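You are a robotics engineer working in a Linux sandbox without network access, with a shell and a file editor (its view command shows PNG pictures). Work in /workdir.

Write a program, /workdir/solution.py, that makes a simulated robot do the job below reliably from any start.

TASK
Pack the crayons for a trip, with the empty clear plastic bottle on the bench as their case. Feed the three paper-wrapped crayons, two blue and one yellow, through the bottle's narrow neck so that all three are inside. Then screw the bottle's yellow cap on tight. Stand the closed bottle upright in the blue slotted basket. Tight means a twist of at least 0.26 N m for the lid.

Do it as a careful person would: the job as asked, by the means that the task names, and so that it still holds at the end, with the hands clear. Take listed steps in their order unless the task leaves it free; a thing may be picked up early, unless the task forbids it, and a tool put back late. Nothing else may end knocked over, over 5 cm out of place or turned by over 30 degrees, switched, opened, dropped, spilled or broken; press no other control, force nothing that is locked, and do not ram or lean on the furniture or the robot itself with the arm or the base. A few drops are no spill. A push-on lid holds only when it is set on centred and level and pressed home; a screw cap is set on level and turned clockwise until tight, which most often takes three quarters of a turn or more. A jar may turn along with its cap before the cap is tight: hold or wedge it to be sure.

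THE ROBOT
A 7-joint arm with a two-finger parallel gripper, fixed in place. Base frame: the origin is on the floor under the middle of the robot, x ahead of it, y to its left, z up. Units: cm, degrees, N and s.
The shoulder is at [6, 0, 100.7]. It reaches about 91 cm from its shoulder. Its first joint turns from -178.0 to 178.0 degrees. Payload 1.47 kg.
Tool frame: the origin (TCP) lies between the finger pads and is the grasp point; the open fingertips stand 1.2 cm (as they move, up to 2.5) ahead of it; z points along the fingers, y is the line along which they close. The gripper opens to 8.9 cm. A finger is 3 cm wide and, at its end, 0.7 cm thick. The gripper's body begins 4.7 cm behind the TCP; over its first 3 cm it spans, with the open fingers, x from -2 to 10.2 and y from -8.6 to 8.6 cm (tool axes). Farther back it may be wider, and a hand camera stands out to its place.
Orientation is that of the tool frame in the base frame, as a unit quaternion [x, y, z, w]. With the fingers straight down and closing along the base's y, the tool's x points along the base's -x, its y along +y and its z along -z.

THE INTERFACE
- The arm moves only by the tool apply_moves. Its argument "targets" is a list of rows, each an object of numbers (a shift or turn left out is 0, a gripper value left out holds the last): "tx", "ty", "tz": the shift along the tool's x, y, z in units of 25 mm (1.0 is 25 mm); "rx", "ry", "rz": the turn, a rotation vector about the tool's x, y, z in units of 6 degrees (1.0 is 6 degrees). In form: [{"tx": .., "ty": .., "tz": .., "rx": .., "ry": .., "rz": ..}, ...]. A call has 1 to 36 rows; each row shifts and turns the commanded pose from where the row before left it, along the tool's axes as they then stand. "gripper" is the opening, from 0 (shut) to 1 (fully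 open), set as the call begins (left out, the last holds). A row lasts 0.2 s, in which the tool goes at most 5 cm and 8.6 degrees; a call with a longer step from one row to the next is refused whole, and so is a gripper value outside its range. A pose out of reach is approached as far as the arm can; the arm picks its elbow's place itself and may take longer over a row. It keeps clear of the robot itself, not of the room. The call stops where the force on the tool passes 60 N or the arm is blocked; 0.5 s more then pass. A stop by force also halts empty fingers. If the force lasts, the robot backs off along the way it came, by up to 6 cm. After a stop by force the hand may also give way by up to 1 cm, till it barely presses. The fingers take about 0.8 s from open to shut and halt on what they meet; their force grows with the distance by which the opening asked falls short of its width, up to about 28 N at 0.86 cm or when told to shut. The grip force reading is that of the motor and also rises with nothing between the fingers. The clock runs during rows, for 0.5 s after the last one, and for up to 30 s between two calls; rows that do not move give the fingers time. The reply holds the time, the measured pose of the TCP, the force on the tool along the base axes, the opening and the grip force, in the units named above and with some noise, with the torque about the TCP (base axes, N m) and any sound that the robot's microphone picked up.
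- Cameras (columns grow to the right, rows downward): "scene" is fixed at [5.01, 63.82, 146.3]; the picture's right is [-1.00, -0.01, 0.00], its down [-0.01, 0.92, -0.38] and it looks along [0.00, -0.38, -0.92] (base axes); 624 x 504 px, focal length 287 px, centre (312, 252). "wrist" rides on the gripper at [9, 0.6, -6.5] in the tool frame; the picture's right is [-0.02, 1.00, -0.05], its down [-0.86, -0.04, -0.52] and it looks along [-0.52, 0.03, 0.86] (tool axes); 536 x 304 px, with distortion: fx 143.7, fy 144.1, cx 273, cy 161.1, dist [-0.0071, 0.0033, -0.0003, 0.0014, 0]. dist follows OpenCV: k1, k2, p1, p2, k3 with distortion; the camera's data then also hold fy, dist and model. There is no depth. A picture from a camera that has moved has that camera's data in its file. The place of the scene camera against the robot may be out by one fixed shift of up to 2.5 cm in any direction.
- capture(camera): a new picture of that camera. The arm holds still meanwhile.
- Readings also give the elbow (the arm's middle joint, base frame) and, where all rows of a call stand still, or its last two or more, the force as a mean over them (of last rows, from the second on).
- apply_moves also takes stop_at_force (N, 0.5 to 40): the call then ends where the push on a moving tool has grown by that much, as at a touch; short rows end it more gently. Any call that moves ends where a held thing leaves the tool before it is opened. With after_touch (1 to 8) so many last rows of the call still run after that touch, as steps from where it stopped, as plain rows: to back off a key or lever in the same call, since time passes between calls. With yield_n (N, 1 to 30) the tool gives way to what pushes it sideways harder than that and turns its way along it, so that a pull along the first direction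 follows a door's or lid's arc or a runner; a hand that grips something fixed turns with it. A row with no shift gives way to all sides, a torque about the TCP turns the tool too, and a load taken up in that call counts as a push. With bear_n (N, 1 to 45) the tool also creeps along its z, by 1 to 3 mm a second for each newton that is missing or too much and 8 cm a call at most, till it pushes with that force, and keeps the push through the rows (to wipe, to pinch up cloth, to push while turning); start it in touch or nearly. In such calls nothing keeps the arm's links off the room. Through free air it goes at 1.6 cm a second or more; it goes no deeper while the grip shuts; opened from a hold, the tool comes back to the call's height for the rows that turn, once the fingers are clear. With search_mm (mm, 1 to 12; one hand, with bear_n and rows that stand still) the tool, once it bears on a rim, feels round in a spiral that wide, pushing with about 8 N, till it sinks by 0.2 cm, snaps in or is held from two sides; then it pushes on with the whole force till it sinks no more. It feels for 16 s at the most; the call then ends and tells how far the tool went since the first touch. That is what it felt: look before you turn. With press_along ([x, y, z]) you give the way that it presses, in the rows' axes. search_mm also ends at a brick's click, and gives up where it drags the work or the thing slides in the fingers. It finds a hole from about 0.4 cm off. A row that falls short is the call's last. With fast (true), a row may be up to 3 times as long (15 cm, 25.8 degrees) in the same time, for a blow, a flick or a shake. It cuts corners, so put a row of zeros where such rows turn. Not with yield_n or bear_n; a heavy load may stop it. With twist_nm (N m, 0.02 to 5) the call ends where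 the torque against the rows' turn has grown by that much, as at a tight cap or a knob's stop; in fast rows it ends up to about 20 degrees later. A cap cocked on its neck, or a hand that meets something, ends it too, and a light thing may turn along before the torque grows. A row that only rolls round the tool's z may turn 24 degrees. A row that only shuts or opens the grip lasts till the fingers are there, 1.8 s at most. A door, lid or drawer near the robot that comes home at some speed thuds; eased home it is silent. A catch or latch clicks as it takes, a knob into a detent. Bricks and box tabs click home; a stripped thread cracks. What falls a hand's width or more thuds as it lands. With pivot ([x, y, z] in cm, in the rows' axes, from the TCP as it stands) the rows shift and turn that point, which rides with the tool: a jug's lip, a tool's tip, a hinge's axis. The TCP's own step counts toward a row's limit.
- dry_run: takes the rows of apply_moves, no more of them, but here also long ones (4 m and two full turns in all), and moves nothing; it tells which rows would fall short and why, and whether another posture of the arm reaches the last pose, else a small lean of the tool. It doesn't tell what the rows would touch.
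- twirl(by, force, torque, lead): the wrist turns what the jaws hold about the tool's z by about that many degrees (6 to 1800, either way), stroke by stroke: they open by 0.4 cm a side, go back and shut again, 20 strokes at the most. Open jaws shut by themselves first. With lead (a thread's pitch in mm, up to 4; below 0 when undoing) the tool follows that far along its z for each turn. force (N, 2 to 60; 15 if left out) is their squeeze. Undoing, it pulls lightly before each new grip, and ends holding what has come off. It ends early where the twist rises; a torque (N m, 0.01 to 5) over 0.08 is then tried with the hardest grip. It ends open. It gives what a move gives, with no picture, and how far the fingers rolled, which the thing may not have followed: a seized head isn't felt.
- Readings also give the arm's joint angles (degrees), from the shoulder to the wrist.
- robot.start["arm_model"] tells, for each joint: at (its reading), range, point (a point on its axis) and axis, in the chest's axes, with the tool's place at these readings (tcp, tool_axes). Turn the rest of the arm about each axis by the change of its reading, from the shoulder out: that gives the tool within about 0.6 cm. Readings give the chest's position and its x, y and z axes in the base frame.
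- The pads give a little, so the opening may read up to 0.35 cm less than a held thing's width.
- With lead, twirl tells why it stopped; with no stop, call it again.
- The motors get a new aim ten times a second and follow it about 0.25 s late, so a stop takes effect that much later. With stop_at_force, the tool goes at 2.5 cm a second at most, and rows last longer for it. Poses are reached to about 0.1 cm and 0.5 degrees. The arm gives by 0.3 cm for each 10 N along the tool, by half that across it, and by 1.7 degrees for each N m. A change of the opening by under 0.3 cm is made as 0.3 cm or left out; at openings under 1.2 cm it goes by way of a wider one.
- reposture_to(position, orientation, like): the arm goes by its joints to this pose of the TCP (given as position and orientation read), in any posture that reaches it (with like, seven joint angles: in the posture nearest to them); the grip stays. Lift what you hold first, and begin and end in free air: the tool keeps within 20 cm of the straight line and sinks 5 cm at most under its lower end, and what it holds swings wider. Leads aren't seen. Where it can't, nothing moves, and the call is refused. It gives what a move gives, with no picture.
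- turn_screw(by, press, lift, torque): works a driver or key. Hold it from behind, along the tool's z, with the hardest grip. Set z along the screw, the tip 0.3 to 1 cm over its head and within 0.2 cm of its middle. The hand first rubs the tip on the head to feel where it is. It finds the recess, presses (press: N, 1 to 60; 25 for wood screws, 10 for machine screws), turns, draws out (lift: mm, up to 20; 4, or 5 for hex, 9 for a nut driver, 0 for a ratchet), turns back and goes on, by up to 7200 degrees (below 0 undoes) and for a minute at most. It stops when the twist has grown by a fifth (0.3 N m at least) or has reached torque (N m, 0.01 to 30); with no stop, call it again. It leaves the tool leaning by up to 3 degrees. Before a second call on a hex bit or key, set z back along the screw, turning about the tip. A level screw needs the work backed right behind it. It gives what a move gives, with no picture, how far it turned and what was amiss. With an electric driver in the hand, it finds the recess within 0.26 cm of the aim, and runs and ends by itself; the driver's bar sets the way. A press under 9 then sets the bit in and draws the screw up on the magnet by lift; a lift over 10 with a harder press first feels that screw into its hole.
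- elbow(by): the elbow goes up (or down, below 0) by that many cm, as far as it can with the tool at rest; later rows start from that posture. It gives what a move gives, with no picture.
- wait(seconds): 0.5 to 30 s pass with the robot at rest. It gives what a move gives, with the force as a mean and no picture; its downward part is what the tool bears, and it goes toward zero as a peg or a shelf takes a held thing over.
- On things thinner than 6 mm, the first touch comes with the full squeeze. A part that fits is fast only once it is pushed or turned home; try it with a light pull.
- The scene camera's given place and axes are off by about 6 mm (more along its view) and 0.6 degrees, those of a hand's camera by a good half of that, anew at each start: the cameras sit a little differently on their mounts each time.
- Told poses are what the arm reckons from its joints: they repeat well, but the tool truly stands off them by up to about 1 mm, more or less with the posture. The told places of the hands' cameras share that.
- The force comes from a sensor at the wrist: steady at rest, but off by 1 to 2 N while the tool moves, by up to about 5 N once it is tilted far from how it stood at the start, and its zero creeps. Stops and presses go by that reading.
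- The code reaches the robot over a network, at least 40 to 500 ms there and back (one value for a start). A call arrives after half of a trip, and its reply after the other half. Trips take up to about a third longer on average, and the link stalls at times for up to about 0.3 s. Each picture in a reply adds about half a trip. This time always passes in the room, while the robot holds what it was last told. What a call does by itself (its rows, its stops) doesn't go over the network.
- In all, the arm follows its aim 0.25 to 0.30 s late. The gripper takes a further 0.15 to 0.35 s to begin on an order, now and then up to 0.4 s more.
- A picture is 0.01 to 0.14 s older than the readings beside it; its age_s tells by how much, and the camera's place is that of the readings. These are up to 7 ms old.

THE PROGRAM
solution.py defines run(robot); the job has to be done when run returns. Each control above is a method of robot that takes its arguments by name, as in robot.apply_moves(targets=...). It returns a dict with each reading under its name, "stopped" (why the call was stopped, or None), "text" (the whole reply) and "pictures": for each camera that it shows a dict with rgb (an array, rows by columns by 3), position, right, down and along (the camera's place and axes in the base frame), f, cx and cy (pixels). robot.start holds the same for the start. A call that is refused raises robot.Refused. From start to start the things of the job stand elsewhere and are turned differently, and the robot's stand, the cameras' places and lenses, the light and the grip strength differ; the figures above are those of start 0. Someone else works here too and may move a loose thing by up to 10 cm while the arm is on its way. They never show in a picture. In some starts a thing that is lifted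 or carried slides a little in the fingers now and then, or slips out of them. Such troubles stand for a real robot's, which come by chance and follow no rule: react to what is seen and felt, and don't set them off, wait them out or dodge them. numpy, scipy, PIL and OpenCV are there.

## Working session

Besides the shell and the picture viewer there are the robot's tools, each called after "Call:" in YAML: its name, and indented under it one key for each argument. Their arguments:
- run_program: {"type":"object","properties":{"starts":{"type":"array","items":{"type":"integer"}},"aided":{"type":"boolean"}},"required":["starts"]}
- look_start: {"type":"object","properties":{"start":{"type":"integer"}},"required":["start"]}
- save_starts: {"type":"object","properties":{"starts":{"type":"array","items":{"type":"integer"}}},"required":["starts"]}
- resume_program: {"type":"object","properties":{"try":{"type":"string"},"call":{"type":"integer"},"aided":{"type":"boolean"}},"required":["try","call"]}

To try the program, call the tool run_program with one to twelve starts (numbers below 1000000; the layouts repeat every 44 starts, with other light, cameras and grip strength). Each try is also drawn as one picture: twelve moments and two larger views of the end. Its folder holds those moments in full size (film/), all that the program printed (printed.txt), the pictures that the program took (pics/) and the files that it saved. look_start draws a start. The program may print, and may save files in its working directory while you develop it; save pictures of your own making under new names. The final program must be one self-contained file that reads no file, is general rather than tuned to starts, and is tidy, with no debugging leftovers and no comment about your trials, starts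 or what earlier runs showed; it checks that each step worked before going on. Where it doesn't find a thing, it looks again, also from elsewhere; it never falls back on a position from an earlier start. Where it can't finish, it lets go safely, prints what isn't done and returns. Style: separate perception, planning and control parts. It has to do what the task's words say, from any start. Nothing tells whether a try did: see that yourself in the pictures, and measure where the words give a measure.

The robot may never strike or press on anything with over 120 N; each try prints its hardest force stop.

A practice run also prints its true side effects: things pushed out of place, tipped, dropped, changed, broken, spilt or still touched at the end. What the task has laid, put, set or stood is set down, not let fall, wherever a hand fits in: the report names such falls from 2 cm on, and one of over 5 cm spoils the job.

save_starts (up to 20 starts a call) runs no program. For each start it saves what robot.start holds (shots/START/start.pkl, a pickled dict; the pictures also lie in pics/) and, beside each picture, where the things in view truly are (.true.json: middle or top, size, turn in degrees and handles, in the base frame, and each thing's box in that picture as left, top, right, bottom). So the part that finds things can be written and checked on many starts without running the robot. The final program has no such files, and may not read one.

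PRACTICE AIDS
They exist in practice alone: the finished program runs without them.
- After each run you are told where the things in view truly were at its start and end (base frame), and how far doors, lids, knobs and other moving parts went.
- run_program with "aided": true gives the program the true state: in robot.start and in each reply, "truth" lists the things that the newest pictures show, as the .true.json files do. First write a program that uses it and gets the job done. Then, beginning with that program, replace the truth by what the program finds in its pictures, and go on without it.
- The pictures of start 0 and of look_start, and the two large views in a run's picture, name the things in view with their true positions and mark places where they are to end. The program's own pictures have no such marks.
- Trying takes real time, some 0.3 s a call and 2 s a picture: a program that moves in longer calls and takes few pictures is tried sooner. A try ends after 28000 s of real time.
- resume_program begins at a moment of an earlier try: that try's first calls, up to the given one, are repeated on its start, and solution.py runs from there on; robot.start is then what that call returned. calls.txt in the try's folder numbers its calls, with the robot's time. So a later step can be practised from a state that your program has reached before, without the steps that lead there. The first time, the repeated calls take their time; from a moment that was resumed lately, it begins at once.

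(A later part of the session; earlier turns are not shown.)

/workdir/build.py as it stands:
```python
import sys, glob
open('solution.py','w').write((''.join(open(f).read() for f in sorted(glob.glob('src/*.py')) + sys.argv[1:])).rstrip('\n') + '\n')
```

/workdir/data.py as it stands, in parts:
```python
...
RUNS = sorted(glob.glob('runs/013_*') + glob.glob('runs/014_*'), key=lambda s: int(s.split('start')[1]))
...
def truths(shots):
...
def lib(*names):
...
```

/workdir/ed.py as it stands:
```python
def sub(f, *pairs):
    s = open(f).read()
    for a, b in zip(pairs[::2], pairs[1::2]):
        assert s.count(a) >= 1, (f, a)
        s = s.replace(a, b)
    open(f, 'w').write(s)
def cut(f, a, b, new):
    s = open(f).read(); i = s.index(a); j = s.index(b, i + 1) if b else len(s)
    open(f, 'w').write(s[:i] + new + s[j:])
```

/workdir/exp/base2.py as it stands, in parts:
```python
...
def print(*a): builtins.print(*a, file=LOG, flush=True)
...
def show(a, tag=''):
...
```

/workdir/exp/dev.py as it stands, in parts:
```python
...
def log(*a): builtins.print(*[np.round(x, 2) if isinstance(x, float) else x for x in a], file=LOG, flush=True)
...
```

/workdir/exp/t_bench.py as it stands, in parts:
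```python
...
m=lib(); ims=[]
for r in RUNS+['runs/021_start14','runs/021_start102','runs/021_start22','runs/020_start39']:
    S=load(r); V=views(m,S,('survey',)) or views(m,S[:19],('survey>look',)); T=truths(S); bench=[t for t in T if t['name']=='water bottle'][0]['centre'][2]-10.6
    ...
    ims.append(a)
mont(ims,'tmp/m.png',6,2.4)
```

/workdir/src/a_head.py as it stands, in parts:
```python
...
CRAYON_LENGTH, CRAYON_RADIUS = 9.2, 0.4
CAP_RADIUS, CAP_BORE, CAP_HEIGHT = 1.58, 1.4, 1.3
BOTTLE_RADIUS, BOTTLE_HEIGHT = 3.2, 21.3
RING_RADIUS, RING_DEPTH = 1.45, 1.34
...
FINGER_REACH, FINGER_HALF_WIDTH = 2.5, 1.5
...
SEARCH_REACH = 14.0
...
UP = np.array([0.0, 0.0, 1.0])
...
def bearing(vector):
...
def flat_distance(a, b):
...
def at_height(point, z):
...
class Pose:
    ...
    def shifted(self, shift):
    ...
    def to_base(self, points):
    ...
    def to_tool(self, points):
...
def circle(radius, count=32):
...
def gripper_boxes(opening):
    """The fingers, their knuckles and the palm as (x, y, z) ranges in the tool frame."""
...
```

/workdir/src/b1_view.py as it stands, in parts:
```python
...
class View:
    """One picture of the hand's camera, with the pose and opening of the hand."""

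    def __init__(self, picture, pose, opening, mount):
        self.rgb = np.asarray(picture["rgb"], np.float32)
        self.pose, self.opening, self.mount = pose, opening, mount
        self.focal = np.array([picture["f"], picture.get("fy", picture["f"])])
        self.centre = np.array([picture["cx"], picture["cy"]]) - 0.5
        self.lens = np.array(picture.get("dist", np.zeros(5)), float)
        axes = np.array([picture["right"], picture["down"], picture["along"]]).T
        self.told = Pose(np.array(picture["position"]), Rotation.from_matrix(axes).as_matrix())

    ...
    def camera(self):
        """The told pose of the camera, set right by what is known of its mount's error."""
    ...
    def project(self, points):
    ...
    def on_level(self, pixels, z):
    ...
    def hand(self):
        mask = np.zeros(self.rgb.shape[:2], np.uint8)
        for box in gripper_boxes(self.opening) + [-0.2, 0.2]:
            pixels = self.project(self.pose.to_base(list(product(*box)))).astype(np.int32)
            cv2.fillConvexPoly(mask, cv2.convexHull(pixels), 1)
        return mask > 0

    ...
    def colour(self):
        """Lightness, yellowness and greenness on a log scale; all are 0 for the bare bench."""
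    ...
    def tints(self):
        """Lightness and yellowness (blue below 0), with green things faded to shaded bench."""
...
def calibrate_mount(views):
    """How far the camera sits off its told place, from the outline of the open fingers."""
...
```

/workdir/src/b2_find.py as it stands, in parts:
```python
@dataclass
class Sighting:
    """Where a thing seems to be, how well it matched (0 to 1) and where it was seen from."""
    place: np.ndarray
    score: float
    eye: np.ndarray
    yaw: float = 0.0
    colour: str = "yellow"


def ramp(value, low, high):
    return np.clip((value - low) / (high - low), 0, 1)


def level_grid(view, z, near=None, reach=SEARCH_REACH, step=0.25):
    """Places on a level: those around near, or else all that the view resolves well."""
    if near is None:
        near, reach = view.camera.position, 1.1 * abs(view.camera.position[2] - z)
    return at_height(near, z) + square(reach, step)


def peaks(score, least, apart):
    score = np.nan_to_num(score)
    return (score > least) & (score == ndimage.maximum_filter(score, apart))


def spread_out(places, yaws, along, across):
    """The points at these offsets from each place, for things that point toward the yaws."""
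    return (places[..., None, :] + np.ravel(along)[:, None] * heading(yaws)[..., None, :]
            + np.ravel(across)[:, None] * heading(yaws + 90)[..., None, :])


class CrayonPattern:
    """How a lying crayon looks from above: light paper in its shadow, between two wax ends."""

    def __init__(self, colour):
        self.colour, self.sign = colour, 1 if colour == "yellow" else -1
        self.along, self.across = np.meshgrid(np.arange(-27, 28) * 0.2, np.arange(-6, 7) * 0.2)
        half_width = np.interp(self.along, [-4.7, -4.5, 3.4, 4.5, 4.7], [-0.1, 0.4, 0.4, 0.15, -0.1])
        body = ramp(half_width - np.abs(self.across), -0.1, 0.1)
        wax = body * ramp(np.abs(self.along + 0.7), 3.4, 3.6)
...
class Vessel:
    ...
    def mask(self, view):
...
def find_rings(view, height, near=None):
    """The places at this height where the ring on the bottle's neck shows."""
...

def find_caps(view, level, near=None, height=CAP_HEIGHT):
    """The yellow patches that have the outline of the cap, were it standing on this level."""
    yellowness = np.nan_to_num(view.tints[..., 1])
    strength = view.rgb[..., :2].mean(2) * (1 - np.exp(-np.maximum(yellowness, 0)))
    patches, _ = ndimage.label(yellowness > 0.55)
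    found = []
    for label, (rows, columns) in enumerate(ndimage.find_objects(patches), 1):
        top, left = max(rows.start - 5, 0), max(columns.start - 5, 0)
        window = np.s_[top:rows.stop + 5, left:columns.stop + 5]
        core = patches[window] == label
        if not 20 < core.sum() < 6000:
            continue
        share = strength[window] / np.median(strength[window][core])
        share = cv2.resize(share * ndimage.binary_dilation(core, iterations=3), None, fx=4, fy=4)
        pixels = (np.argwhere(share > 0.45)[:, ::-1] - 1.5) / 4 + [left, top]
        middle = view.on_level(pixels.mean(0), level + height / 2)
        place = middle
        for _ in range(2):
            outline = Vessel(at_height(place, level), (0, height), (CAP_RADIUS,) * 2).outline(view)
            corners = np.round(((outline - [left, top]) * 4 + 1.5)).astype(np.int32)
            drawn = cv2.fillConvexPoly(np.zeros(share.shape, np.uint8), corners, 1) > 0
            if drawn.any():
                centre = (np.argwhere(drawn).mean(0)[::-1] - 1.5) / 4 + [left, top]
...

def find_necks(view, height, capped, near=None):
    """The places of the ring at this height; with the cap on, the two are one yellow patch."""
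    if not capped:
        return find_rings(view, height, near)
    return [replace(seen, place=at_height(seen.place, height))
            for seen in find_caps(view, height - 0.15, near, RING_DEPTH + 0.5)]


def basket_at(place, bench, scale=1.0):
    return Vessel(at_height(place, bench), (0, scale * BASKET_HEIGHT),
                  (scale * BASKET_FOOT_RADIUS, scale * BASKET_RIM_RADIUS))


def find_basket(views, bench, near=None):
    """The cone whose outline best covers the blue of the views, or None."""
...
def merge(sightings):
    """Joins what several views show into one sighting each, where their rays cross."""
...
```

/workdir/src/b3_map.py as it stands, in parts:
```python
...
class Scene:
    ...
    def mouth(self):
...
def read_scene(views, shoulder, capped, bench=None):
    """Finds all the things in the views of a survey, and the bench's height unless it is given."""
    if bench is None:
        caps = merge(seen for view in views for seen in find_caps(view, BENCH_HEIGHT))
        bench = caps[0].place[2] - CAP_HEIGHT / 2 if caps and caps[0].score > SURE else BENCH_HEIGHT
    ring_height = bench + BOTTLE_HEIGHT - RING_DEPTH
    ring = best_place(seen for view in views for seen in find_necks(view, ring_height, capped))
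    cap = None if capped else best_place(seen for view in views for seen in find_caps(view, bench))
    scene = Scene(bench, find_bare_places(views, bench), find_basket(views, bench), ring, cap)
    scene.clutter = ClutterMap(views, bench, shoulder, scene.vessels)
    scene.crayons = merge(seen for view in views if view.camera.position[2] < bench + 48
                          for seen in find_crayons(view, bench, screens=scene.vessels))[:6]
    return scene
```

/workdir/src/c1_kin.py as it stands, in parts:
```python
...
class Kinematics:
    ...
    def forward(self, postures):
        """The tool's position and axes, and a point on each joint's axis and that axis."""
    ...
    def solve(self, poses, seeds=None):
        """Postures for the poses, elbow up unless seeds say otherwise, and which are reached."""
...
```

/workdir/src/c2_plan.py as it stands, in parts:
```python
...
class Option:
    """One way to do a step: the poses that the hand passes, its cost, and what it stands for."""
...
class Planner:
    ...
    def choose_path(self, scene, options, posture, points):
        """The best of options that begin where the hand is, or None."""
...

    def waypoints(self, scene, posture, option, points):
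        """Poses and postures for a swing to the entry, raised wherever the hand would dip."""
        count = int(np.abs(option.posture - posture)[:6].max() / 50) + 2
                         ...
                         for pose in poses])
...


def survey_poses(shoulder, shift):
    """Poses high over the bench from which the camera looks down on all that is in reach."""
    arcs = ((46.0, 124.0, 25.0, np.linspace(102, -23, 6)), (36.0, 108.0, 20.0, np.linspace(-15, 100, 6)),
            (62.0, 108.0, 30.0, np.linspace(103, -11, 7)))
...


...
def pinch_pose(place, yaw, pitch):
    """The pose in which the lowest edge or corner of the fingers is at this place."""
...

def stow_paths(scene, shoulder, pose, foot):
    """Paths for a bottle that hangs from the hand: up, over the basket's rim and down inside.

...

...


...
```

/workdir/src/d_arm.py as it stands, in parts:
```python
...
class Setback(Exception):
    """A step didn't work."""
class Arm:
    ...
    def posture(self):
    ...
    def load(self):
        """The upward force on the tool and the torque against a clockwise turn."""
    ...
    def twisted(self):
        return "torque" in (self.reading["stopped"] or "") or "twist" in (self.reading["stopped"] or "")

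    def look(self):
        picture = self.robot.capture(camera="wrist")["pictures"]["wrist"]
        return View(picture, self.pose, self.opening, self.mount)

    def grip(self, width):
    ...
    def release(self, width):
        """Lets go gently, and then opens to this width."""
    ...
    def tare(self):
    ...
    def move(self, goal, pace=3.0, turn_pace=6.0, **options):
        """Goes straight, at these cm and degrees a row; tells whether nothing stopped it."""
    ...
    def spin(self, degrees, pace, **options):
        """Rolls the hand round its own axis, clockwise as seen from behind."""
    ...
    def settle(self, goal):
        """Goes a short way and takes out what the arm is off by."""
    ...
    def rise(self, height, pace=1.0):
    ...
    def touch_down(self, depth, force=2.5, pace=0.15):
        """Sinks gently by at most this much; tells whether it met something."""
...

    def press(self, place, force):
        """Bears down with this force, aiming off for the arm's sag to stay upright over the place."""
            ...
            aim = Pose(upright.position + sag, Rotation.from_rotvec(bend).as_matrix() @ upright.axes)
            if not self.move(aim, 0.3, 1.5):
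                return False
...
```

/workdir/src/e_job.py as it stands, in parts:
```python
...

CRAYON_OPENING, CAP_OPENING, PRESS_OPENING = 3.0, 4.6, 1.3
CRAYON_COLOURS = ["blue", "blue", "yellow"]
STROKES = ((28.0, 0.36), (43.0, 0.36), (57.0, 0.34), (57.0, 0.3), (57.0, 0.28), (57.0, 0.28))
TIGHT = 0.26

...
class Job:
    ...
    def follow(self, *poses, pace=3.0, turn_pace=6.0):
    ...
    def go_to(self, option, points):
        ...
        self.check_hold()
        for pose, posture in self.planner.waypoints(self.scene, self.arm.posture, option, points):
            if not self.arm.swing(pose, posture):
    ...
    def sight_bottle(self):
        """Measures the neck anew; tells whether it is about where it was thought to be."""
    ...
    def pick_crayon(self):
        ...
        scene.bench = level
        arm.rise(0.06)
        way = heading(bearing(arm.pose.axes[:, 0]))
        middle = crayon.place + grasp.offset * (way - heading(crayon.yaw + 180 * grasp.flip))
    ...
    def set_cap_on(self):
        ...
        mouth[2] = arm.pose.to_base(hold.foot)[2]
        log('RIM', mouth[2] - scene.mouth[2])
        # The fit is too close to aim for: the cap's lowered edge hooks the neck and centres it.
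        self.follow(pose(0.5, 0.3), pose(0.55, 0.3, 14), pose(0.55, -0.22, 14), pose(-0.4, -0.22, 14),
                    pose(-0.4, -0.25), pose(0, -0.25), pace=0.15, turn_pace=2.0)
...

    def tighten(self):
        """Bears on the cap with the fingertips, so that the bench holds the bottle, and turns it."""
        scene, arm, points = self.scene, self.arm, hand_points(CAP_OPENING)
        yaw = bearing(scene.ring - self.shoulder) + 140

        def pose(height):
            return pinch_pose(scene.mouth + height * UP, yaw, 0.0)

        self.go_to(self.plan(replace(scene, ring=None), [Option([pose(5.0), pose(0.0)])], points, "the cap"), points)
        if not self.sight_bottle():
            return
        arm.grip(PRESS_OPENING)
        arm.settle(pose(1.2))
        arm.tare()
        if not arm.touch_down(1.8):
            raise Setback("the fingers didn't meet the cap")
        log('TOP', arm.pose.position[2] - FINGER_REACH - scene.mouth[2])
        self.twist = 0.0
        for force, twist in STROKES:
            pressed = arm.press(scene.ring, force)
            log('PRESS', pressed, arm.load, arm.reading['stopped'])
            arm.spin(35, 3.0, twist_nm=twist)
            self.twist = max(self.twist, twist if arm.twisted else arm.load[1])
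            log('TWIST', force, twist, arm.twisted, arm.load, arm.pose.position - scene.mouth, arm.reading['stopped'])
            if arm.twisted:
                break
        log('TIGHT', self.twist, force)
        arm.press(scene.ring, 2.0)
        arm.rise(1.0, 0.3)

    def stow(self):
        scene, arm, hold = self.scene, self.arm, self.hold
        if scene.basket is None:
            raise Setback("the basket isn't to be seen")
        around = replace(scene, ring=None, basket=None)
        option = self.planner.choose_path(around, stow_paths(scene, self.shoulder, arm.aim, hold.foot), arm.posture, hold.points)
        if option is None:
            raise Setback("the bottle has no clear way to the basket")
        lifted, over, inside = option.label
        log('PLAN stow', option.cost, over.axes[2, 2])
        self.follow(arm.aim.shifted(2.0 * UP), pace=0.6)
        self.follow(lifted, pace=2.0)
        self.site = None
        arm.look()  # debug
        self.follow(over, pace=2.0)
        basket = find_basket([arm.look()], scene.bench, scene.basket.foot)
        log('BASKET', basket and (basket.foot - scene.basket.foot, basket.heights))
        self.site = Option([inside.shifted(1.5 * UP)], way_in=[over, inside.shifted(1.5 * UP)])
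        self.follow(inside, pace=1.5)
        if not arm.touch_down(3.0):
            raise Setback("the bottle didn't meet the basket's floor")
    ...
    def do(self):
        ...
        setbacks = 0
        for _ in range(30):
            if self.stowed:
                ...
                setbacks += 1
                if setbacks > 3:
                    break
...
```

```bash
cd /workdir && python3 - <<'E'
from ed import *
sub('src/b2_find.py', '''    patches, _ = ndimage.label(yellowness > 0.55)
''', '''    patches, _ = ndimage.label(yellowness > np.clip(0.6 * ndimage.maximum_filter(yellowness, 9), 0.35, 0.55))
''')
sub('src/b1_view.py', '''    """One picture of the hand's camera, with the pose and opening of the hand."""

    def __init__(self, picture, pose, opening, mount):''', '''    """One picture of the hand's camera, with the hand's pose and opening and what it holds."""

    def __init__(self, picture, pose, opening, mount, held=()):''',
 'self.pose, self.opening, self.mount = pose, opening, mount', 'self.pose, self.opening, self.mount, self.held = pose, opening, mount, held',
 '''        for box in gripper_boxes(self.opening) + [-0.2, 0.2]:
            pixels = self.project(self.pose.to_base(list(product(*box)))).astype(np.int32)
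''', '''        boxes = [list(product(*box)) for box in gripper_boxes(self.opening) + [-0.2, 0.2]]
        for corners in (*boxes, *self.held):
            pixels = self.project(self.pose.to_base(corners)).astype(np.int32)
''')
sub('src/d_arm.py', 'def look(self):', 'def look(self, *held):', 'self.opening, self.mount)', 'self.opening, self.mount, held)',
 '''return "torque" in (self.reading["stopped"] or "") or "twist" in (self.reading["stopped"] or "")''', '''return "torque" in (self.reading["stopped"] or "")''')
cut('src/c2_plan.py', '    def waypoints', '\n\ndef survey_poses', '''    def waypoints(self, scene, posture, option, points, straight):
        """Poses and postures for a swing to the entry, raised wherever the hand would dip.

        A straight swing keeps what the hand carries over the bench.
        """
        count = int(np.abs(option.posture - posture)[:6].max() / (35 if straight else 50)) + 2
        postures = np.linspace(posture, option.posture, count + 1)
        places, frames = self.kinematics.forward(postures)[:2]
        line = np.linspace(places[0], places[-1], count + 1) if straight else places
        poses = [Pose(*pose) for pose in zip(line, frames)][1:-1]
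        poses = [pose.shifted(max(scene.bench + self.FREE_AIR - pose.to_base(points)[:, 2].min(), 0) * UP)
                 for pose in poses]
        needed = np.linalg.norm([pose.position for pose in poses] - places[1:-1], axis=1) > 1.5
        postures, reached = self.kinematics.solve(poses, postures[1:-1])
        return [*compress(zip(poses, postures), reached & needed), (option.way_in[0], option.posture)]
''')
J='src/e_job.py'
sub(J, 'self.arm.posture, option, points):', 'self.arm.posture, option, points, bool(self.hold)):',
 'CRAYON_OPENING, CAP_OPENING, PRESS_OPENING = 3.0, 4.6, 1.3', 'CRAYON_OPENING, CAP_OPENING = 3.0, 4.6',
 '''STROKES = ((28.0, 0.36), (43.0, 0.36), (57.0, 0.34), (57.0, 0.3), (57.0, 0.28), (57.0, 0.28))
TIGHT = 0.26''', '''TIGHT, AMPLY_TIGHT = 0.26, 0.36''',
 '''        arm.rise(0.06)
        way''', '''        way''',
 'if setbacks > 3:', 'if setbacks > 9:', 'range(30)', 'range(70)')
cut(J, '    def tighten', '    def stow', '''    def tighten(self):
        """Turns the cap while bearing down on it, so that the bench holds the bottle back."""
        scene, arm = self.scene, self.arm
        top = at_height(arm.pose.position, scene.mouth[2] + CAP_CROWN)
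        yaw = bearing(top - self.shoulder) + 140
        arm.spin(-(arm.posture[6] + 140), 22.0)
        arm.settle(pinch_pose(top - 0.65 * UP, yaw, 0.0))
        arm.tare()
        arm.grip(0.0)
        self.twist = 0.0
        self.bear_and_turn(top, (16.0, 26.0, 34.0, 42.0, 49.0, 56.0))
        arm.release(CAP_OPENING)
        arm.rise(5.0)
        if self.twist < AMPLY_TIGHT and self.sight_bottle():
            # The cap slides in the grip before the push is at its hardest; the fingertips go on.
            top = at_height(scene.ring, top[2])
            arm.grip(0.0)
            arm.spin(-(arm.posture[6] + 140), 22.0)
            arm.settle(pinch_pose(top + 0.8 * UP, yaw, 0.0))
            arm.tare()
            if not arm.touch_down(1.4):
                raise Setback("the fingers didn't meet the cap")
            log('TOP', arm.pose.position[2] - FINGER_REACH - top[2])
            self.bear_and_turn(top, (46.0, 57.0, 57.0, 57.0))
            arm.rise(1.0, 0.3)
        log('TIGHT', self.twist)

    def bear_and_turn(self, top, forces):
        """Turns the cap under a growing push, until it is amply tight or the fingers give way."""
        arm, level, opening = self.arm, self.arm.pose.position[2], self.arm.opening
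        for force in forces:
            pressed = arm.press(top, force, level - 0.45)
            before = arm.load
            if abs(arm.opening - opening) > 0.3:
                break
            arm.spin(30, 3.0, twist_nm=AMPLY_TIGHT - min(arm.load[1], 0.1))
            self.twist = max(self.twist, AMPLY_TIGHT if arm.twisted else arm.load[1])
            log('TWIST', force, pressed, before, arm.twisted, arm.load, arm.pose.position[2] - level, arm.opening)
            if arm.twisted or not pressed or arm.pose.position[2] < level - 0.45:
                break
        arm.press(top, 2.0)

''')
cut(J, '        around = replace(scene, ring=None, basket=None)', '        self.site = Option([inside', '''        around = replace(scene, ring=None, basket=None)
        option = self.planner.choose_path(around, stow_paths(scene, self.shoulder, arm.aim, hold.foot), arm.posture, hold.points)
        if option is None:
            raise Setback("the bottle has no clear way to the basket")
        lifted, over, inside = option.label
        log('PLAN stow', option.cost, over.axes[2, 2])
        if self.site:
            self.follow(arm.aim.shifted(2.0 * UP), pace=0.6)
        self.follow(lifted, pace=2.0)
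        self.site = None
        self.follow(over, pace=2.0)
        expected, scene.basket = scene.basket, find_basket([arm.look(hold.body)], scene.bench, scene.basket.foot)
        log('BASKET', scene.basket and (scene.basket.foot - expected.foot, scene.basket.heights))
        if scene.basket is None or flat_distance(scene.basket.foot, expected.foot) > 1.2:
            return
''')
sub('src/a_head.py', 'CAP_RADIUS, CAP_BORE, CAP_HEIGHT = 1.58, 1.4, 1.3', 'CAP_RADIUS, CAP_BORE, CAP_HEIGHT, CAP_CROWN = 1.58, 1.4, 1.3, 0.35')
sub(J, '''        log('RIM', mouth[2] - scene.mouth[2])
''', '''        log('RIM', mouth[2] - scene.mouth[2])
        scene.ring = mouth - RING_DEPTH * UP
''')
sub('src/d_arm.py', 'def press(self, place, force):', 'def press(self, place, force, lowest=0.0):',
 '''            if not self.move(aim, 0.3, 1.5):''', '''            if not self.move(aim, 0.3, 1.5) or self.pose.position[2] < lowest:''')
E
python3 - <<'E'
from data import *
m=lib()
def V(s,*held): return m.View(s['pictures']['wrist'], m.Pose(np.array(s['position']), m.Rotation.from_quat(s['orientation']).as_matrix()), s['opening'], np.zeros(6), held)
print(m.find_caps(V(load('runs/027_start22')[106]),76.24))
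S=load('runs/027_start0')
body=np.vstack([m.circle(3.2,10)+[0,0,22.5-z] for z in (0,4,8,12,16)])
for i in (93,94): print(m.find_basket([V(S[i],body)],75.94,np.array([55,45,76.])), m.find_basket([V(S[i],body)],75.94,np.array([62,38,76.])))
for run in RUNS:
    S=load(run); T=truths(S); cap=[t['centre'] for t in T if t['name']=='lid'][0]
    vs=[V(s) for s in S if 'wrist' in s['pictures']]
    c=m.merge(x for v in vs for x in m.find_caps(v,cap[2]-.65))
    print(run,len(vs),[(round(float(m.flat_distance(x.place,cap)),1),round(float(x.score),2)) for x in c[:4]])
E
```

```text
[Sighting(place=array([41.99, 38.03, 76.89]), score=np.float64(0.7616593130180199), eye=array([43.95, 46.39, 89.65]), yaw=0.0, colour='yellow')]
Vessel(foot=array([54.87, 45.6 , 75.94]), heights=(0, 21.0), radii=(7.0, 10.35)) Vessel(foot=array([55.05, 45.54, 75.94]), heights=(0, 21.0), radii=(7.0, 10.35))
Vessel(foot=array([54.73, 45.35, 75.94]), heights=(0, 21.0), radii=(7.0, 10.35)) Vessel(foot=array([54.68, 45.33, 75.94]), heights=(0, 21.0), radii=(7.0, 10.35))
runs/014_start0 19 [(0.2, 0.95)]
runs/013_start2 19 [(0.2, 0.95), (42.5, 0.58), (41.7, 0.56)]
runs/014_start5 19 [(0.2, 0.89)]
runs/014_start9 19 [(0.3, 0.94), (33.4, 0.55)]
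runs/014_start12 19 [(0.2, 0.87), (36.4, 0.73), (53.4, 0.58), (38.5, 0.58)]
runs/014_start13 19 [(0.3, 0.85), (32.0, 0.57)]
runs/014_start16 19 [(0.1, 0.96), (36.3, 0.59), (45.9, 0.58), (40.0, 0.58)]
runs/013_start17 19 [(0.3, 0.88), (29.4, 0.7), (32.2, 0.63)]
runs/014_start22 18 [(0.5, 0.85), (42.0, 0.55)]
runs/014_start23 19 [(0.3, 0.9), (41.7, 0.76), (42.0, 0.58), (43.5, 0.56)]
runs/014_start30 19 [(0.1, 0.91), (33.9, 0.64)]
runs/014_start36 19 [(0.1, 0.88), (31.4, 0.77), (43.7, 0.67), (43.3, 0.62)]
runs/014_start37 19 [(0.3, 0.87)]
runs/014_start39 19 [(0.4, 0.92)]
```

```bash
cd /workdir && python3 - <<'E'
from data import *
m=lib()
def V(s,*held): return m.View(s['pictures']['wrist'], m.Pose(np.array(s['position']), m.Rotation.from_quat(s['orientation']).as_matrix()), s['opening'], np.zeros(6), held)
rows=[]
def crop(v,p,r=None):
    u,w=v.project(p).round().astype(int); r=int(2.6*144/v.camera.to_tool(p)[2])+3
    a=cv2.getRectSubPix(v.rgb[...,::-1].copy(),(2*r,2*r),(float(u),float(w))); y=cv2.getRectSubPix(np.nan_to_num(v.tints[...,1]).astype(np.float32),(2*r,2*r),(float(u),float(w)))
    return np.vstack([cv2.resize(np.clip(a*1.3,0,255),(100,100)), cv2.cvtColor(cv2.resize(np.clip(y*200,0,255),(100,100)),cv2.COLOR_GRAY2BGR)]).astype(np.uint8), np.percentile(y,90)
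for run in ['runs/014_start12','runs/014_start22','runs/014_start23','runs/014_start36']:
    S=load(run); T=truths(S); cap=np.array([t['centre'] for t in T if t['name']=='lid'][0])
    vs=[V(s) for s in S if 'wrist' in s['pictures']]; tr=[];fa=[]
    if '22' in run: vs=[V(load('runs/027_start22')[106])]+vs
    for v in vs:
        for x in m.find_caps(v,cap[2]-.65):
            c,y=crop(v,x.place); cv2.putText(c,'%.2f %.2f'%(x.score,y),(2,112),0,.45,(0,0,255))
            (tr if m.flat_distance(x.place,cap)<2 else fa).append(c)
    L=tr[:8]+fa[:7]; L+=[0*L[0]]*(15-len(L)); rows.append(np.hstack(L))
cv2.imwrite('tmp/m.png',np.vstack(rows))
E
```

```text
(no output)
```

View /workdir/tmp/m.png

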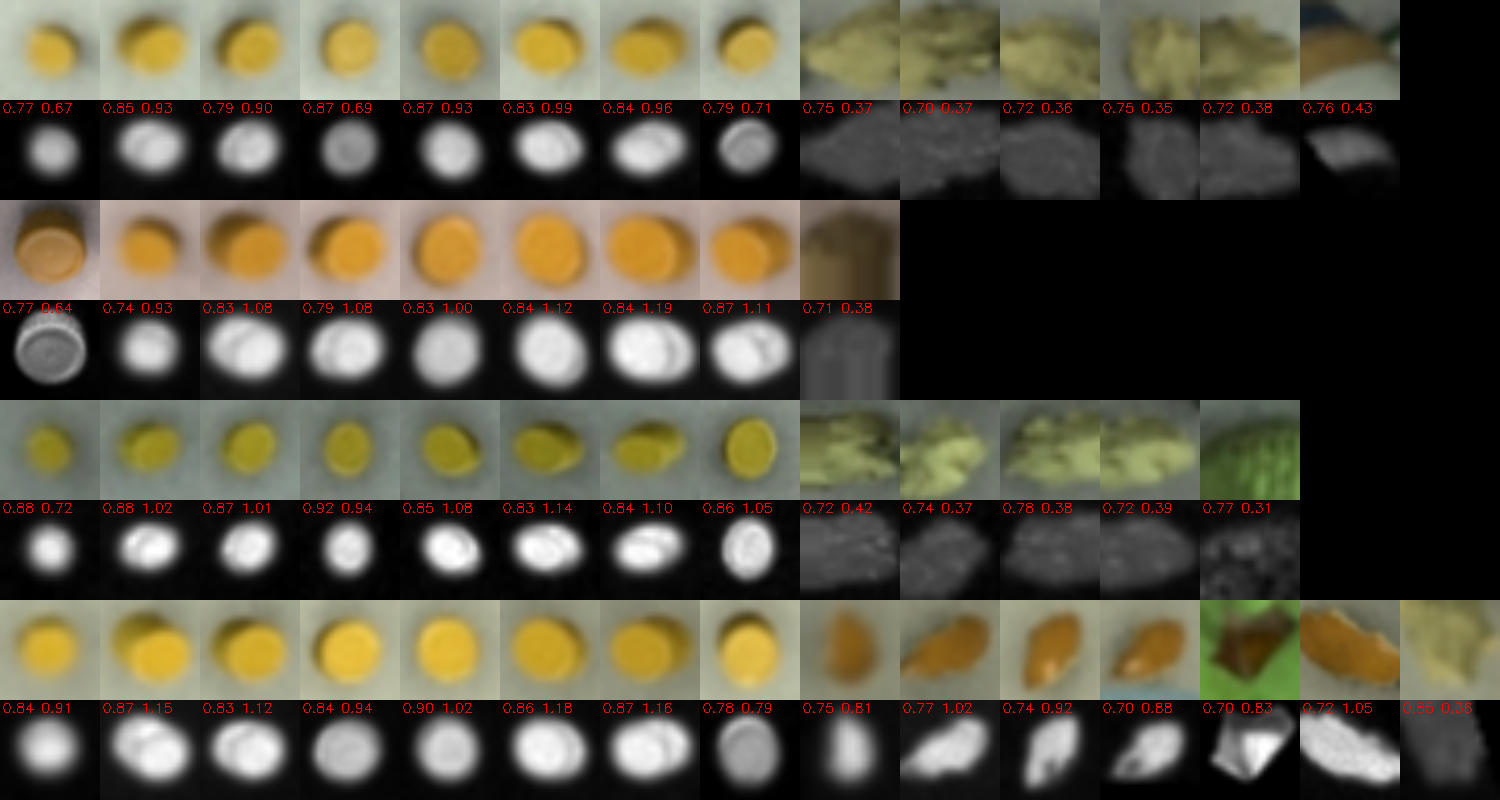

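```bash
cd /workdir && python3 - <<'E'
from ed import *
cut('src/b2_find.py','def find_caps','def find_necks','''@dataclass
class Patch:
    """A patch of the cap's yellow in a view, as an enlarged mask of a window of the picture."""
    view: View
    corner: np.ndarray
    mask: np.ndarray
    hue: float
    ZOOM = 4

    def middle(self, mask):
        return (np.argwhere(mask).mean(0)[::-1] + 0.5) / self.ZOOM - 0.5 + self.corner

    def match(self, shape, z):
        """Where a convex shape would be whose middle is at this height, and how well it fits."""
        place = seen = self.view.on_level(self.middle(self.mask), z)
        for _ in range(2):
            pixels = (self.view.project(place + shape) - self.corner + 0.5) * self.ZOOM
            drawn = cv2.fillConvexPoly(np.zeros(self.mask.shape, np.uint8),
                                       cv2.convexHull(pixels.astype(np.int32)), 1) > 0
            if drawn.any():
                place = place + seen - self.view.on_level(self.middle(drawn), z)
        overlap = (drawn & self.mask).sum() / (drawn | self.mask).sum()
        return Sighting(place, overlap * ramp(self.hue, -0.75, -0.4), self.view.camera.position)


def yellow_patches(view):
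    yellowness = np.maximum(np.nan_to_num(view.tints[..., 1]), 0)
    saturation = 1 - np.exp(-yellowness)
    labels, _ = ndimage.label(yellowness > np.clip(0.6 * ndimage.maximum_filter(yellowness, 9), 0.35, 0.55))
    for label, (rows, columns) in enumerate(ndimage.find_objects(labels), 1):
        top, left = max(rows.start - 5, 0), max(columns.start - 5, 0)
        window = np.s_[top:rows.stop + 5, left:columns.stop + 5]
        core = labels[window] == label
        if not 20 < core.sum() < 6000 or np.percentile(yellowness[window][core], 90) < 0.52:
            continue
        share = saturation[window] / np.median(saturation[window][core])
        share = share * (view.rgb[window][..., :2].mean(2) / np.median(view.rgb[window][core][:, :2])) ** POW
        share = cv2.resize(share * ndimage.binary_dilation(core, iterations=3), None, fx=Patch.ZOOM, fy=Patch.ZOOM)
        hue = np.median(view.colour[window][core][:, 2]) / np.median(yellowness[window][core])
        yield Patch(view, np.array([left, top]), share > THR, hue)


def drum(height):
    """The rims of an upright cylinder as wide as the cap, around its middle."""
    return np.vstack([circle(CAP_RADIUS) + side * height / 2 * UP for side in (-1, 1)])


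def best_first(sightings, least, near=None):
    return sorted((seen for seen in sightings if seen.score > least
                   and (near is None or flat_distance(seen.place, near) < SEARCH_REACH)),
                  key=lambda seen: -seen.score)


def find_caps(view, level, near=None, height=CAP_HEIGHT):
    """The yellow patches that have the outline of the cap, were it standing on this level."""
    return best_first((patch.match(drum(height), level + height / 2) for patch in yellow_patches(view)), 0.7, near)


''')
E
cat > exp/t_cap.py <<'E'
import sys; sys.path.insert(0,'.')
from data import *
m=lib()
def V(s,mount): return m.View(s['pictures']['wrist'], m.Pose(np.array(s['position']), m.Rotation.from_quat(s['orientation']).as_matrix()), s['opening'], mount)
D=[]
for run in RUNS+['runs/020_start39','runs/021_start102','runs/021_start14','runs/021_start22','runs/027_start0','runs/027_start22']:
    S=[s for s in load(run) if 'wrist' in s['pictures']]; mount=np.zeros(6); vs=[V(s,mount) for s in S[:18]]; mount[:]=m.calibrate_mount(vs)
    cap=[t['centre'] for t in truths(S[:18]) if t['name']=='lid'][0]
    cl=[(V(s,mount),[t['centre'] for t in s['truth'] if t['name']=='lid'][0]) for s in S if s['tag'].startswith(('pick_cap>look','lay_down>look')) and s['opening']>4]
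    D.append((run,vs if run in RUNS else [],np.array(cap),cl))
for m.POW,m.THR in ((1,.45),(0.5,.5),(0,.45),(0,.55),(0,.62)):
    E=[];F=[];C=[]
    for run,vs,cap,cl in D:
        if vs:
            c=m.merge(x for v in vs for x in m.find_caps(v,76.0)); E.append([*(c[0].place-cap),c[0].score]); F.append(max([x.score for x in c if m.flat_distance(x.place,cap)>3],default=0))
        for v,t in cl:
            c=m.find_caps(v,t[2]-.65,t); C.append([*((c[0].place-t)@v.pose.axes)[:2],c[0].score] if c else [9,9,0])
    E=np.array(E); C=np.array(C); print(m.POW,m.THR,'mean',E.mean(0),'sd',E.std(0),'min',E[:,3].min().round(2),'false',np.sort(F)[-3:],'\n close',len(C),C.mean(0),C.std(0),C[:,2].min().round(2))
H=[];G=[]
for run,vs,cap,cl in D:
    h=[(m.flat_distance(x.place,c)<2,p.hue) for v,c in [(v,cap) for v in vs]+cl for p in m.yellow_patches(v) for x in [m.replace(p,hue=0).match(m.drum(1.3),c[2])] if x.score>.7]
    t=[b for a,b in h if a]; f=[b for a,b in h if not a]
    print(run[5:],np.percentile(t,[0,50,100]),np.sort(f))
E
python3 exp/t_cap.py
```

```text
1 0.45 mean [-0.03  0.01 -0.03  0.92] sd [0.08 0.11 0.11 0.04] min 0.85 false [0.58 0.6  0.76] 
 close 13 [ 0.01 -0.05  0.85] [0.07 0.05 0.04] 0.78
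0.5 0.5 mean [-0.02  0.04 -0.11  0.9 ] sd [0.08 0.1  0.1  0.04] min 0.83 false [0.57 0.61 0.74] 
 close 13 [ 0.08 -0.04  0.86] [0.06 0.04 0.03] 0.82
0 0.45 mean [-0.01  0.06 -0.17  0.94] sd [0.09 0.11 0.09 0.03] min 0.88 false [0.59 0.61 0.76] 
 close 13 [ 0.12 -0.04  0.9 ] [0.08 0.04 0.03] 0.86
0 0.55 mean [-0.01  0.07 -0.18  0.88] sd [0.09 0.1  0.09 0.04] min 0.81 false [0.   0.6  0.72] 
 close 13 [ 0.12 -0.04  0.86] [0.07 0.04 0.02] 0.82
0 0.62 mean [-0.    0.07 -0.2   0.83] sd [0.09 0.1  0.08 0.04] min 0.76 false [0.   0.55 0.6 ] 
 close 13 [ 0.12 -0.04  0.83] [0.07 0.04 0.02] 0.79
014_start0 [-0.19 -0.15 -0.14] [-1.02]
013_start2 [-0.37 -0.33 -0.3 ] []
014_start5 [-0.24 -0.21 -0.19] [-1.18]
014_start9 [-0.23 -0.19 -0.18] []
014_start12 [-0.27 -0.23 -0.22] []
014_start13 [-0.2  -0.17 -0.16] [-0.54]
014_start16 [-0.43 -0.36 -0.33] [-0.69 -0.39]
013_start17 [-0.14 -0.11 -0.1 ] [-1.09]
014_start22 [-0.26 -0.23 -0.22] []
014_start23 [-0.16 -0.15 -0.13] [-0.66 -0.65 -0.65]
014_start30 [-0.28 -0.23 -0.23] [-0.49]
014_start36 [-0.24 -0.22 -0.21] []
014_start37 [-0.11 -0.1  -0.1 ] [-0.53]
014_start39 [-0.26 -0.23 -0.21] []
020_start39 [-0.25 -0.22 -0.19] []
021_start102 [-0.13 -0.13 -0.13] []
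021_start14 [-0.25 -0.25 -0.25] []
021_start22 [-0.26 -0.25 -0.25] []
027_start0 [-0.16 -0.14 -0.14] []
027_start22 [-0.33 -0.33 -0.33] []
```

```bash
cd /workdir && python3 - <<'E'
from ed import *
sub('src/b2_find.py','''        share = share * (view.rgb[window][..., :2].mean(2) / np.median(view.rgb[window][core][:, :2])) ** POW
''','','share > THR','share > 0.45')
cut('src/b2_find.py','def find_caps','def basket_at','''def find_caps(view, bench, near=None):
    """The yellow patches that have the outline of the cap, were it standing on the bench."""
    return best_first((patch.match(drum(CAP_HEIGHT), bench + CAP_SEEMS) for patch in yellow_patches(view)), 0.7, near)


def find_necks(view, height, capped, near=None):
    """The places of the ring at this height; with the cap on, the two are one yellow patch."""
    if not capped:
        return find_rings(view, height, near)
    found = (patch.match(drum(HEAD_HEIGHT), height + HEAD_RISE) for patch in yellow_patches(view))
    return [replace(seen, place=at_height(seen.place, height)) for seen in best_first(found, 0.7, near)]


''')
sub('src/b3_map.py','caps[0].place[2] - CAP_HEIGHT / 2','caps[0].place[2] - CAP_SEEMS')
sub('src/a_head.py','BOTTLE_RADIUS, BOTTLE_HEIGHT = 3.2, 21.3','''CAP_SEEMS = 0.48  # The height of the middle of the yellow that the cap and its shadow show.
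HEAD_HEIGHT, HEAD_RISE = 1.84, 0.77  # Cap and ring as one, and their middle above the ring.
BOTTLE_RADIUS, BOTTLE_HEIGHT = 3.2, 21.3''')
E
python3 - <<'E'
from data import *
m=lib()
def V(s,mount): return m.View(s['pictures']['wrist'], m.Pose(np.array(s['position']), m.Rotation.from_quat(s['orientation']).as_matrix()), s['opening'], mount)
S=load('runs/027_start0'); mount=np.zeros(6); mount[:]=m.calibrate_mount([V(s,mount) for s in S[:19]])
for i in (90,91,96):
    v=V(S[i],mount); t=np.array([t['centre'] for t in S[i]['truth'] if t['name']=='lid'][0]); c=m.find_necks(v,t[2]-1.05,True,t)
    print((c[0].place-t)@v.pose.axes,c[0].score)
E
python3 build.py exp/dev.py
```

```text
[0.28 0.06 1.05] 0.890233652714742
[ 0.08 -0.12  1.05] 0.9347033960064131
[ 0.17 -0.07  1.05] 0.8904852748300942
```

Call:
run_program:
  starts: [0,1,3,4,6,7]
  aided: true

```text
start 0: the program ran to its end; ended at 445 s after 294 calls; force stops 0; side effects: none; picture: runs/031_start0/film.png
truly, at the start (base frame, cm): crayon middle [16.7, 66.3, 76.3], turned 179.0 degrees; bottle top [31.7, 35.3, 76.3], turned -170.0 degrees; crayon middle [7.4, 58.5, 76.3], turned -131.0 degrees; crayon middle [21.2, 41.7, 76.3], turned 116.0 degrees; water bottle middle [31.7, 35.3, 86.6], turned -170.0 degrees
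truly, at the end (base frame, cm): crayon middle [53.7, 44.9, 81.2], turned -141.0 degrees; crayon middle [55.1, 44.5, 80.6], turned -179.0 degrees; crayon middle [54.5, 45.5, 81.1], turned 143.0 degrees; water bottle middle [55.2, 45.0, 87.0], turned 52.0 degrees; lid middle [55.2, 45.0, 97.3], turned 39.0 degrees; waste basket middle [55.0, 45.0, 86.5], turned 50.0 degrees; paper ball middle [48.3, 60.6, 78.1], turned 22.0 degrees; paper ball middle [73.4, 38.8, 78.1], turned 9.0 degrees; orange peel middle [75.5, 50.7, 76.5], turned 128.0 degrees; paper ball middle [68.2, 64.0, 78.4], turned 46.0 degrees; orange peel middle [49.4, 71.6, 76.6], turned 37.0 degrees; paper cup middle [60.1, 76.6, 81.5], turned 66.0 degrees

start 1: the program ran to its end; ended at 566 s after 490 calls; force stops 0; side effects: none; picture: runs/031_start1/film.png
truly, at the start (base frame, cm): crayon middle [16.5, 40.0, 75.7], turned 126.0 degrees; crayon middle [4.9, 55.4, 75.7], turned -87.0 degrees; crayon middle [39.2, 46.1, 75.7], turned 13.0 degrees; water bottle middle [38.1, 34.0, 86.0], turned 140.0 degrees
truly, at the end (base frame, cm): crayon middle [16.5, 40.0, 75.7], turned 126.0 degrees; crayon middle [39.2, 46.1, 75.7], turned 13.0 degrees; water bottle middle [38.1, 34.0, 86.0], turned 140.0 degrees; blue waste basket top [59.0, 39.6, 75.7], turned 51.0 degrees; waste basket middle [59.0, 39.6, 85.9], turned 51.0 degrees; lid middle [40.4, 41.6, 76.0], turned 19.0 degrees; paper ball middle [43.3, 53.0, 77.5], turned 11.0 degrees; outer folded bag strip middle [40.7, 68.4, 76.5], its own corners [[29.2, 64.5, 75.4], [38.1, 56.5, 75.4], [45.3, 64.4, 75.4], [36.3, 72.5, 75.4]], 37% lying open; bin bag roll middle [42.1, 69.9, 77.2], turned -42.0 degrees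; inner folded bag strip middle [42.1, 69.8, 77.0], its own corners [[36.4, 72.5, 75.4], [45.3, 64.5, 75.4], [46.7, 66.1, 75.5], [37.8, 74.1, 75.5]], 15% lying open; orange peel middle [58.9, 61.5, 76.0], turned 70.0 degrees; green basket's bag middle [24.2, 83.1, 89.2]; green basket's bag drawstring middle [24.3, 83.9, 89.5]; waste basket middle [24.3, 83.0, 85.9], turned 48.0 degrees

start 3: the program ran to its end; ended at 514 s after 348 calls; force stops 0; side effects: none; picture: runs/031_start3/film.png
truly, at the start (base frame, cm): crayon middle [25.6, 52.7, 77.4], turned 2.0 degrees; bottle top [36.9, 24.8, 77.4], turned 95.0 degrees; crayon middle [9.2, 64.7, 77.4], turned -11.0 degrees; crayon middle [29.4, 41.6, 77.4], turned 18.0 degrees; water bottle middle [36.9, 24.8, 87.6], turned 95.0 degrees
truly, at the end (base frame, cm): bottle top [62.9, 29.2, 77.8], turned -149.0 degrees; crayon middle [63.0, 29.2, 81.6], turned -59.0 degrees; water bottle middle [62.9, 29.2, 88.0], turned -149.0 degrees; blue waste basket top [62.5, 29.0, 77.4], turned 41.0 degrees; lid middle [62.9, 29.2, 98.4], turned -145.0 degrees; waste basket middle [62.5, 29.0, 87.5], turned 41.0 degrees; paper ball middle [50.9, 42.1, 79.3], turned -9.0 degrees; paper ball middle [79.1, 19.5, 79.0], turned 19.0 degrees; orange peel middle [84.1, 31.0, 77.6], turned 155.0 degrees; kitchen roll middle [93.1, 42.2, 87.9], turned 49.0 degrees
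truly, parts that move: spray bottle trigger turns from 0 (shut) to 20 (open) degrees: -0 at the start, -0 to -0 on the way, -0 at the end

start 4: the program ran to its end; ended at 658 s after 562 calls; force stops 0; side effects: bottle/cap is still touched; picture: runs/031_start4/film.png
truly, at the start (base frame, cm): crayon middle [19.4, 36.9, 76.7], turned 147.0 degrees; bottle top [29.5, 52.4, 76.7], turned 93.0 degrees; crayon middle [17.0, 52.8, 76.7], turned 41.0 degrees; crayon middle [6.9, 66.6, 76.7], turned 31.0 degrees; water bottle middle [29.5, 52.4, 86.9], turned 93.0 degrees; blue waste basket top [54.7, 41.0, 76.7], turned 52.0 degrees
truly, at the end (base frame, cm): bottle top [24.5, 43.5, 76.7], turned 93.0 degrees; crayon middle [24.0, 42.9, 81.0], turned -128.0 degrees; crayon middle [24.6, 42.1, 81.2], turned 100.0 degrees; water bottle middle [24.5, 43.5, 86.9], turned 93.0 degrees; blue waste basket top [54.7, 41.0, 76.7], turned 52.0 degrees; lid middle [66.4, -17.8, 110.7], turned -155.0 degrees

start 6: the program ran to its end; ended at 406 s after 306 calls; force stops 0; side effects: none; picture: runs/031_start6/film.png
truly, at the start (base frame, cm): crayon middle [48.5, 19.7, 76.9], turned -115.0 degrees; bottle top [61.4, 28.3, 76.9], turned 118.0 degrees; crayon middle [48.3, 52.7, 76.9], turned 165.0 degrees; crayon middle [50.4, 40.2, 76.9], turned -31.0 degrees; water bottle middle [61.4, 28.3, 87.2], turned 118.0 degrees
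truly, at the end (base frame, cm): crayon middle [70.8, -12.5, 81.4], turned 73.0 degrees; crayon middle [71.8, -12.6, 81.4], turned -48.0 degrees; crayon middle [71.3, -13.3, 81.3], turned 13.0 degrees; water bottle middle [71.3, -12.8, 87.6], turned -5.0 degrees; lid middle [71.3, -12.8, 97.9], turned 149.0 degrees; waste basket middle [72.2, -12.6, 87.1], turned -11.0 degrees; paper ball middle [79.0, -28.0, 78.7], turned 6.0 degrees; paper ball middle [79.1, 6.6, 78.8], turned -82.0 degrees; orange peel middle [88.0, -23.9, 77.1], turned 127.0 degrees; paper ball middle [93.0, -10.6, 78.9], turned -35.0 degrees; kitchen roll middle [102.8, -22.4, 87.9], turned 12.0 degrees; orange peel middle [88.8, 5.7, 77.3], turned -14.0 degrees; paper cup middle [99.1, -1.8, 82.5], turned -42.0 degrees; lid middle [105.9, -12.0, 88.1], turned 83.0 degrees; juice box middle [105.9, -12.0, 82.4], turned 83.0 degrees; outer folded bag strip middle [79.7, 20.0, 77.7], its own corners [[69.1, 26.0, 76.6], [69.1, 14.0, 76.6], [79.8, 14.0, 76.6], [79.8, 26.0, 76.6]], 37% lying open

start 7: the program ran to its end; ended at 413 s after 294 calls; force stops 0; side effects: none; picture: runs/031_start7/film.png
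truly, at the start (base frame, cm): crayon middle [32.3, 32.7, 75.8], turned 42.0 degrees; bottle top [29.7, 55.6, 75.8], turned 130.0 degrees; crayon middle [19.4, 47.2, 75.8], turned -144.0 degrees; crayon middle [0.4, 61.7, 75.8], turned -159.0 degrees; water bottle middle [29.7, 55.6, 86.1], turned 130.0 degrees; waste basket middle [53.1, 40.6, 85.9], turned 33.0 degrees; lid middle [33.9, 41.7, 76.1], turned 74.0 degrees
truly, at the end (base frame, cm): crayon middle [53.3, 40.7, 80.1], turned 151.0 degrees; bottle top [53.3, 40.6, 76.2], turned -172.0 degrees; crayon middle [52.3, 41.2, 80.4], turned 62.0 degrees; water bottle middle [53.3, 40.6, 86.5], turned -172.0 degrees; blue waste basket top [53.1, 40.6, 75.8], turned 33.0 degrees; lid middle [53.3, 40.6, 96.8], turned -63.0 degrees; waste basket middle [53.1, 40.6, 85.9], turned 33.0 degrees
```

```bash
cd /workdir; python3 lg.py 031 "SETBACK|REFUSED|Trace|Error|END|TIGHT|NOTE|TWIST|BASKET" 24 130
```

```text
== 031_start0 10
SETBACK a crayon isn't where it was | None
NOTE cramped the cap 65.06 6.39
TWIST 16.0 True [15.15 0. ] False [14.75 0.05] -0.02 3.15
TWIST 26.0 True [26.75 -0.01] False [26.25 0.08] -0.08 3.15
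TWIST 34.0 True [34.75 0. ] False [30.25 0.17] -0.36 3.11
TWIST 42.0 False [39.75 -0.07] False [33.65 0.21] -0.86 3.11
TWIST 46.0 True [44.9 0. ] True [3.1 0.01] 0.01 0.0
TIGHT 0.36
BASKET (([-0.05, -0.03, 0.03]), (0, 21.0))
END [] True 0.36 True
== 031_start1 11
SETBACK a crayon isn't where it was | None
SETBACK a crayon isn't where it was | None
SETBACK a crayon isn't where it was | None
SETBACK a crayon isn't where it was | None
SETBACK a crayon isn't where it was | None
SETBACK a crayon isn't where it was | None
SETBACK a crayon isn't where it was | None
SETBACK a crayon isn't where it was | None
SETBACK a crayon isn't where it was | None
SETBACK a crayon isn't where it was | None
END ['blue', 'blue'] False None False
== 031_start3 13
SETBACK the crayon slipped | None
SETBACK the crayon slipped | None
TWIST 16.0 True [15.8 -0.02] False [16.2 -0.02] -0.03 3.12
TWIST 26.0 True [26.3 0. ] False [26.9 0.11] -0.06 3.12
TWIST 34.0 True [34.4 0. ] False [34.1 0.15] -0.07 3.12
TWIST 42.0 True [41.1 -0.07] False [41.9 0.17] -0.06 3.12
TWIST 49.0 True [48.7 0. ] False [46.5 0.2] -0.11 3.12
TWIST 56.0 True [57.1 -0.01] False [51.9 0.23] -0.46 3.12
TWIST 46.0 True [45.6 0. ] False [45.6 0.3] -0.11 0.0
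TWIST 57.0 True [57.7 0. ] True [3.2 0. ] 0.0 0.0
TIGHT 0.36
BASKET (([ 0.03, 0.21, -0.01]), (0, 21.0))
END [] True 0.36 True
== 031_start4 11
SETBACK a crayon isn't where it was | None
SETBACK the cap didn't sink over the neck | stopped in row 4: force
SETBACK the cap didn't meet the neck | None
SETBACK the cap didn't meet the neck | None
SETBACK the cap slipped | None
SETBACK the cap slipped | None
SETBACK the cap slipped | None
SETBACK the cap slipped | None
SETBACK the cap slipped | None
SETBACK the cap slipped | None
END [] False None False
== 031_start6 8
SETBACK the crayon slipped | None
NOTE cap moved [59.8 4.03 76.95] None
SETBACK the cap isn't to be seen | None
TWIST 16.0 True [15.45 -0.01] False [14.85 0.08] -0.03 3.15
TWIST 26.0 True [26.15 0. ] True [0.75 0. ] 0.01 3.15
TIGHT 0.36
BASKET (([0.18, 0.35, 0. ]), (0, 21.0))
END [] True 0.36 True
== 031_start7 14
SETBACK the fingers missed the crayon | None
TWIST 16.0 True [15. 0.01] False [15. 0.05] -0.03 3.14
TWIST 26.0 True [26.1 0.02] False [26.8 0.11] -0.06 3.14
TWIST 34.0 True [34.1 0.02] False [33.4 0.13] -0.07 3.14
TWIST 42.0 True [42.5 0. ] False [42.1 0.18] -0.07 3.14
TWIST 49.0 True [48.9 0.01] False [48.2 0.33] -0.27 3.14
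TWIST 56.0 False [49.7 0.01] False [47.5 0.28] -0.85 3.14
TWIST 46.0 True [46. -0.01] False [46.2 0.18] -0.08 0.0
TWIST 57.0 True [56.3 -0.06] False [56.5 0.25] -0.13 0.0
TWIST 57.0 True [57.8 -0.18] False [58. 0.23] -0.11 0.0
TWIST 57.0 True [56.5 -0.01] True [2.8 0. ] 0.0 0.0
TIGHT 0.36
BASKET (([-0.04, 0.08, 0.02]), (0, 21.0))
END [] True 0.36 True
```

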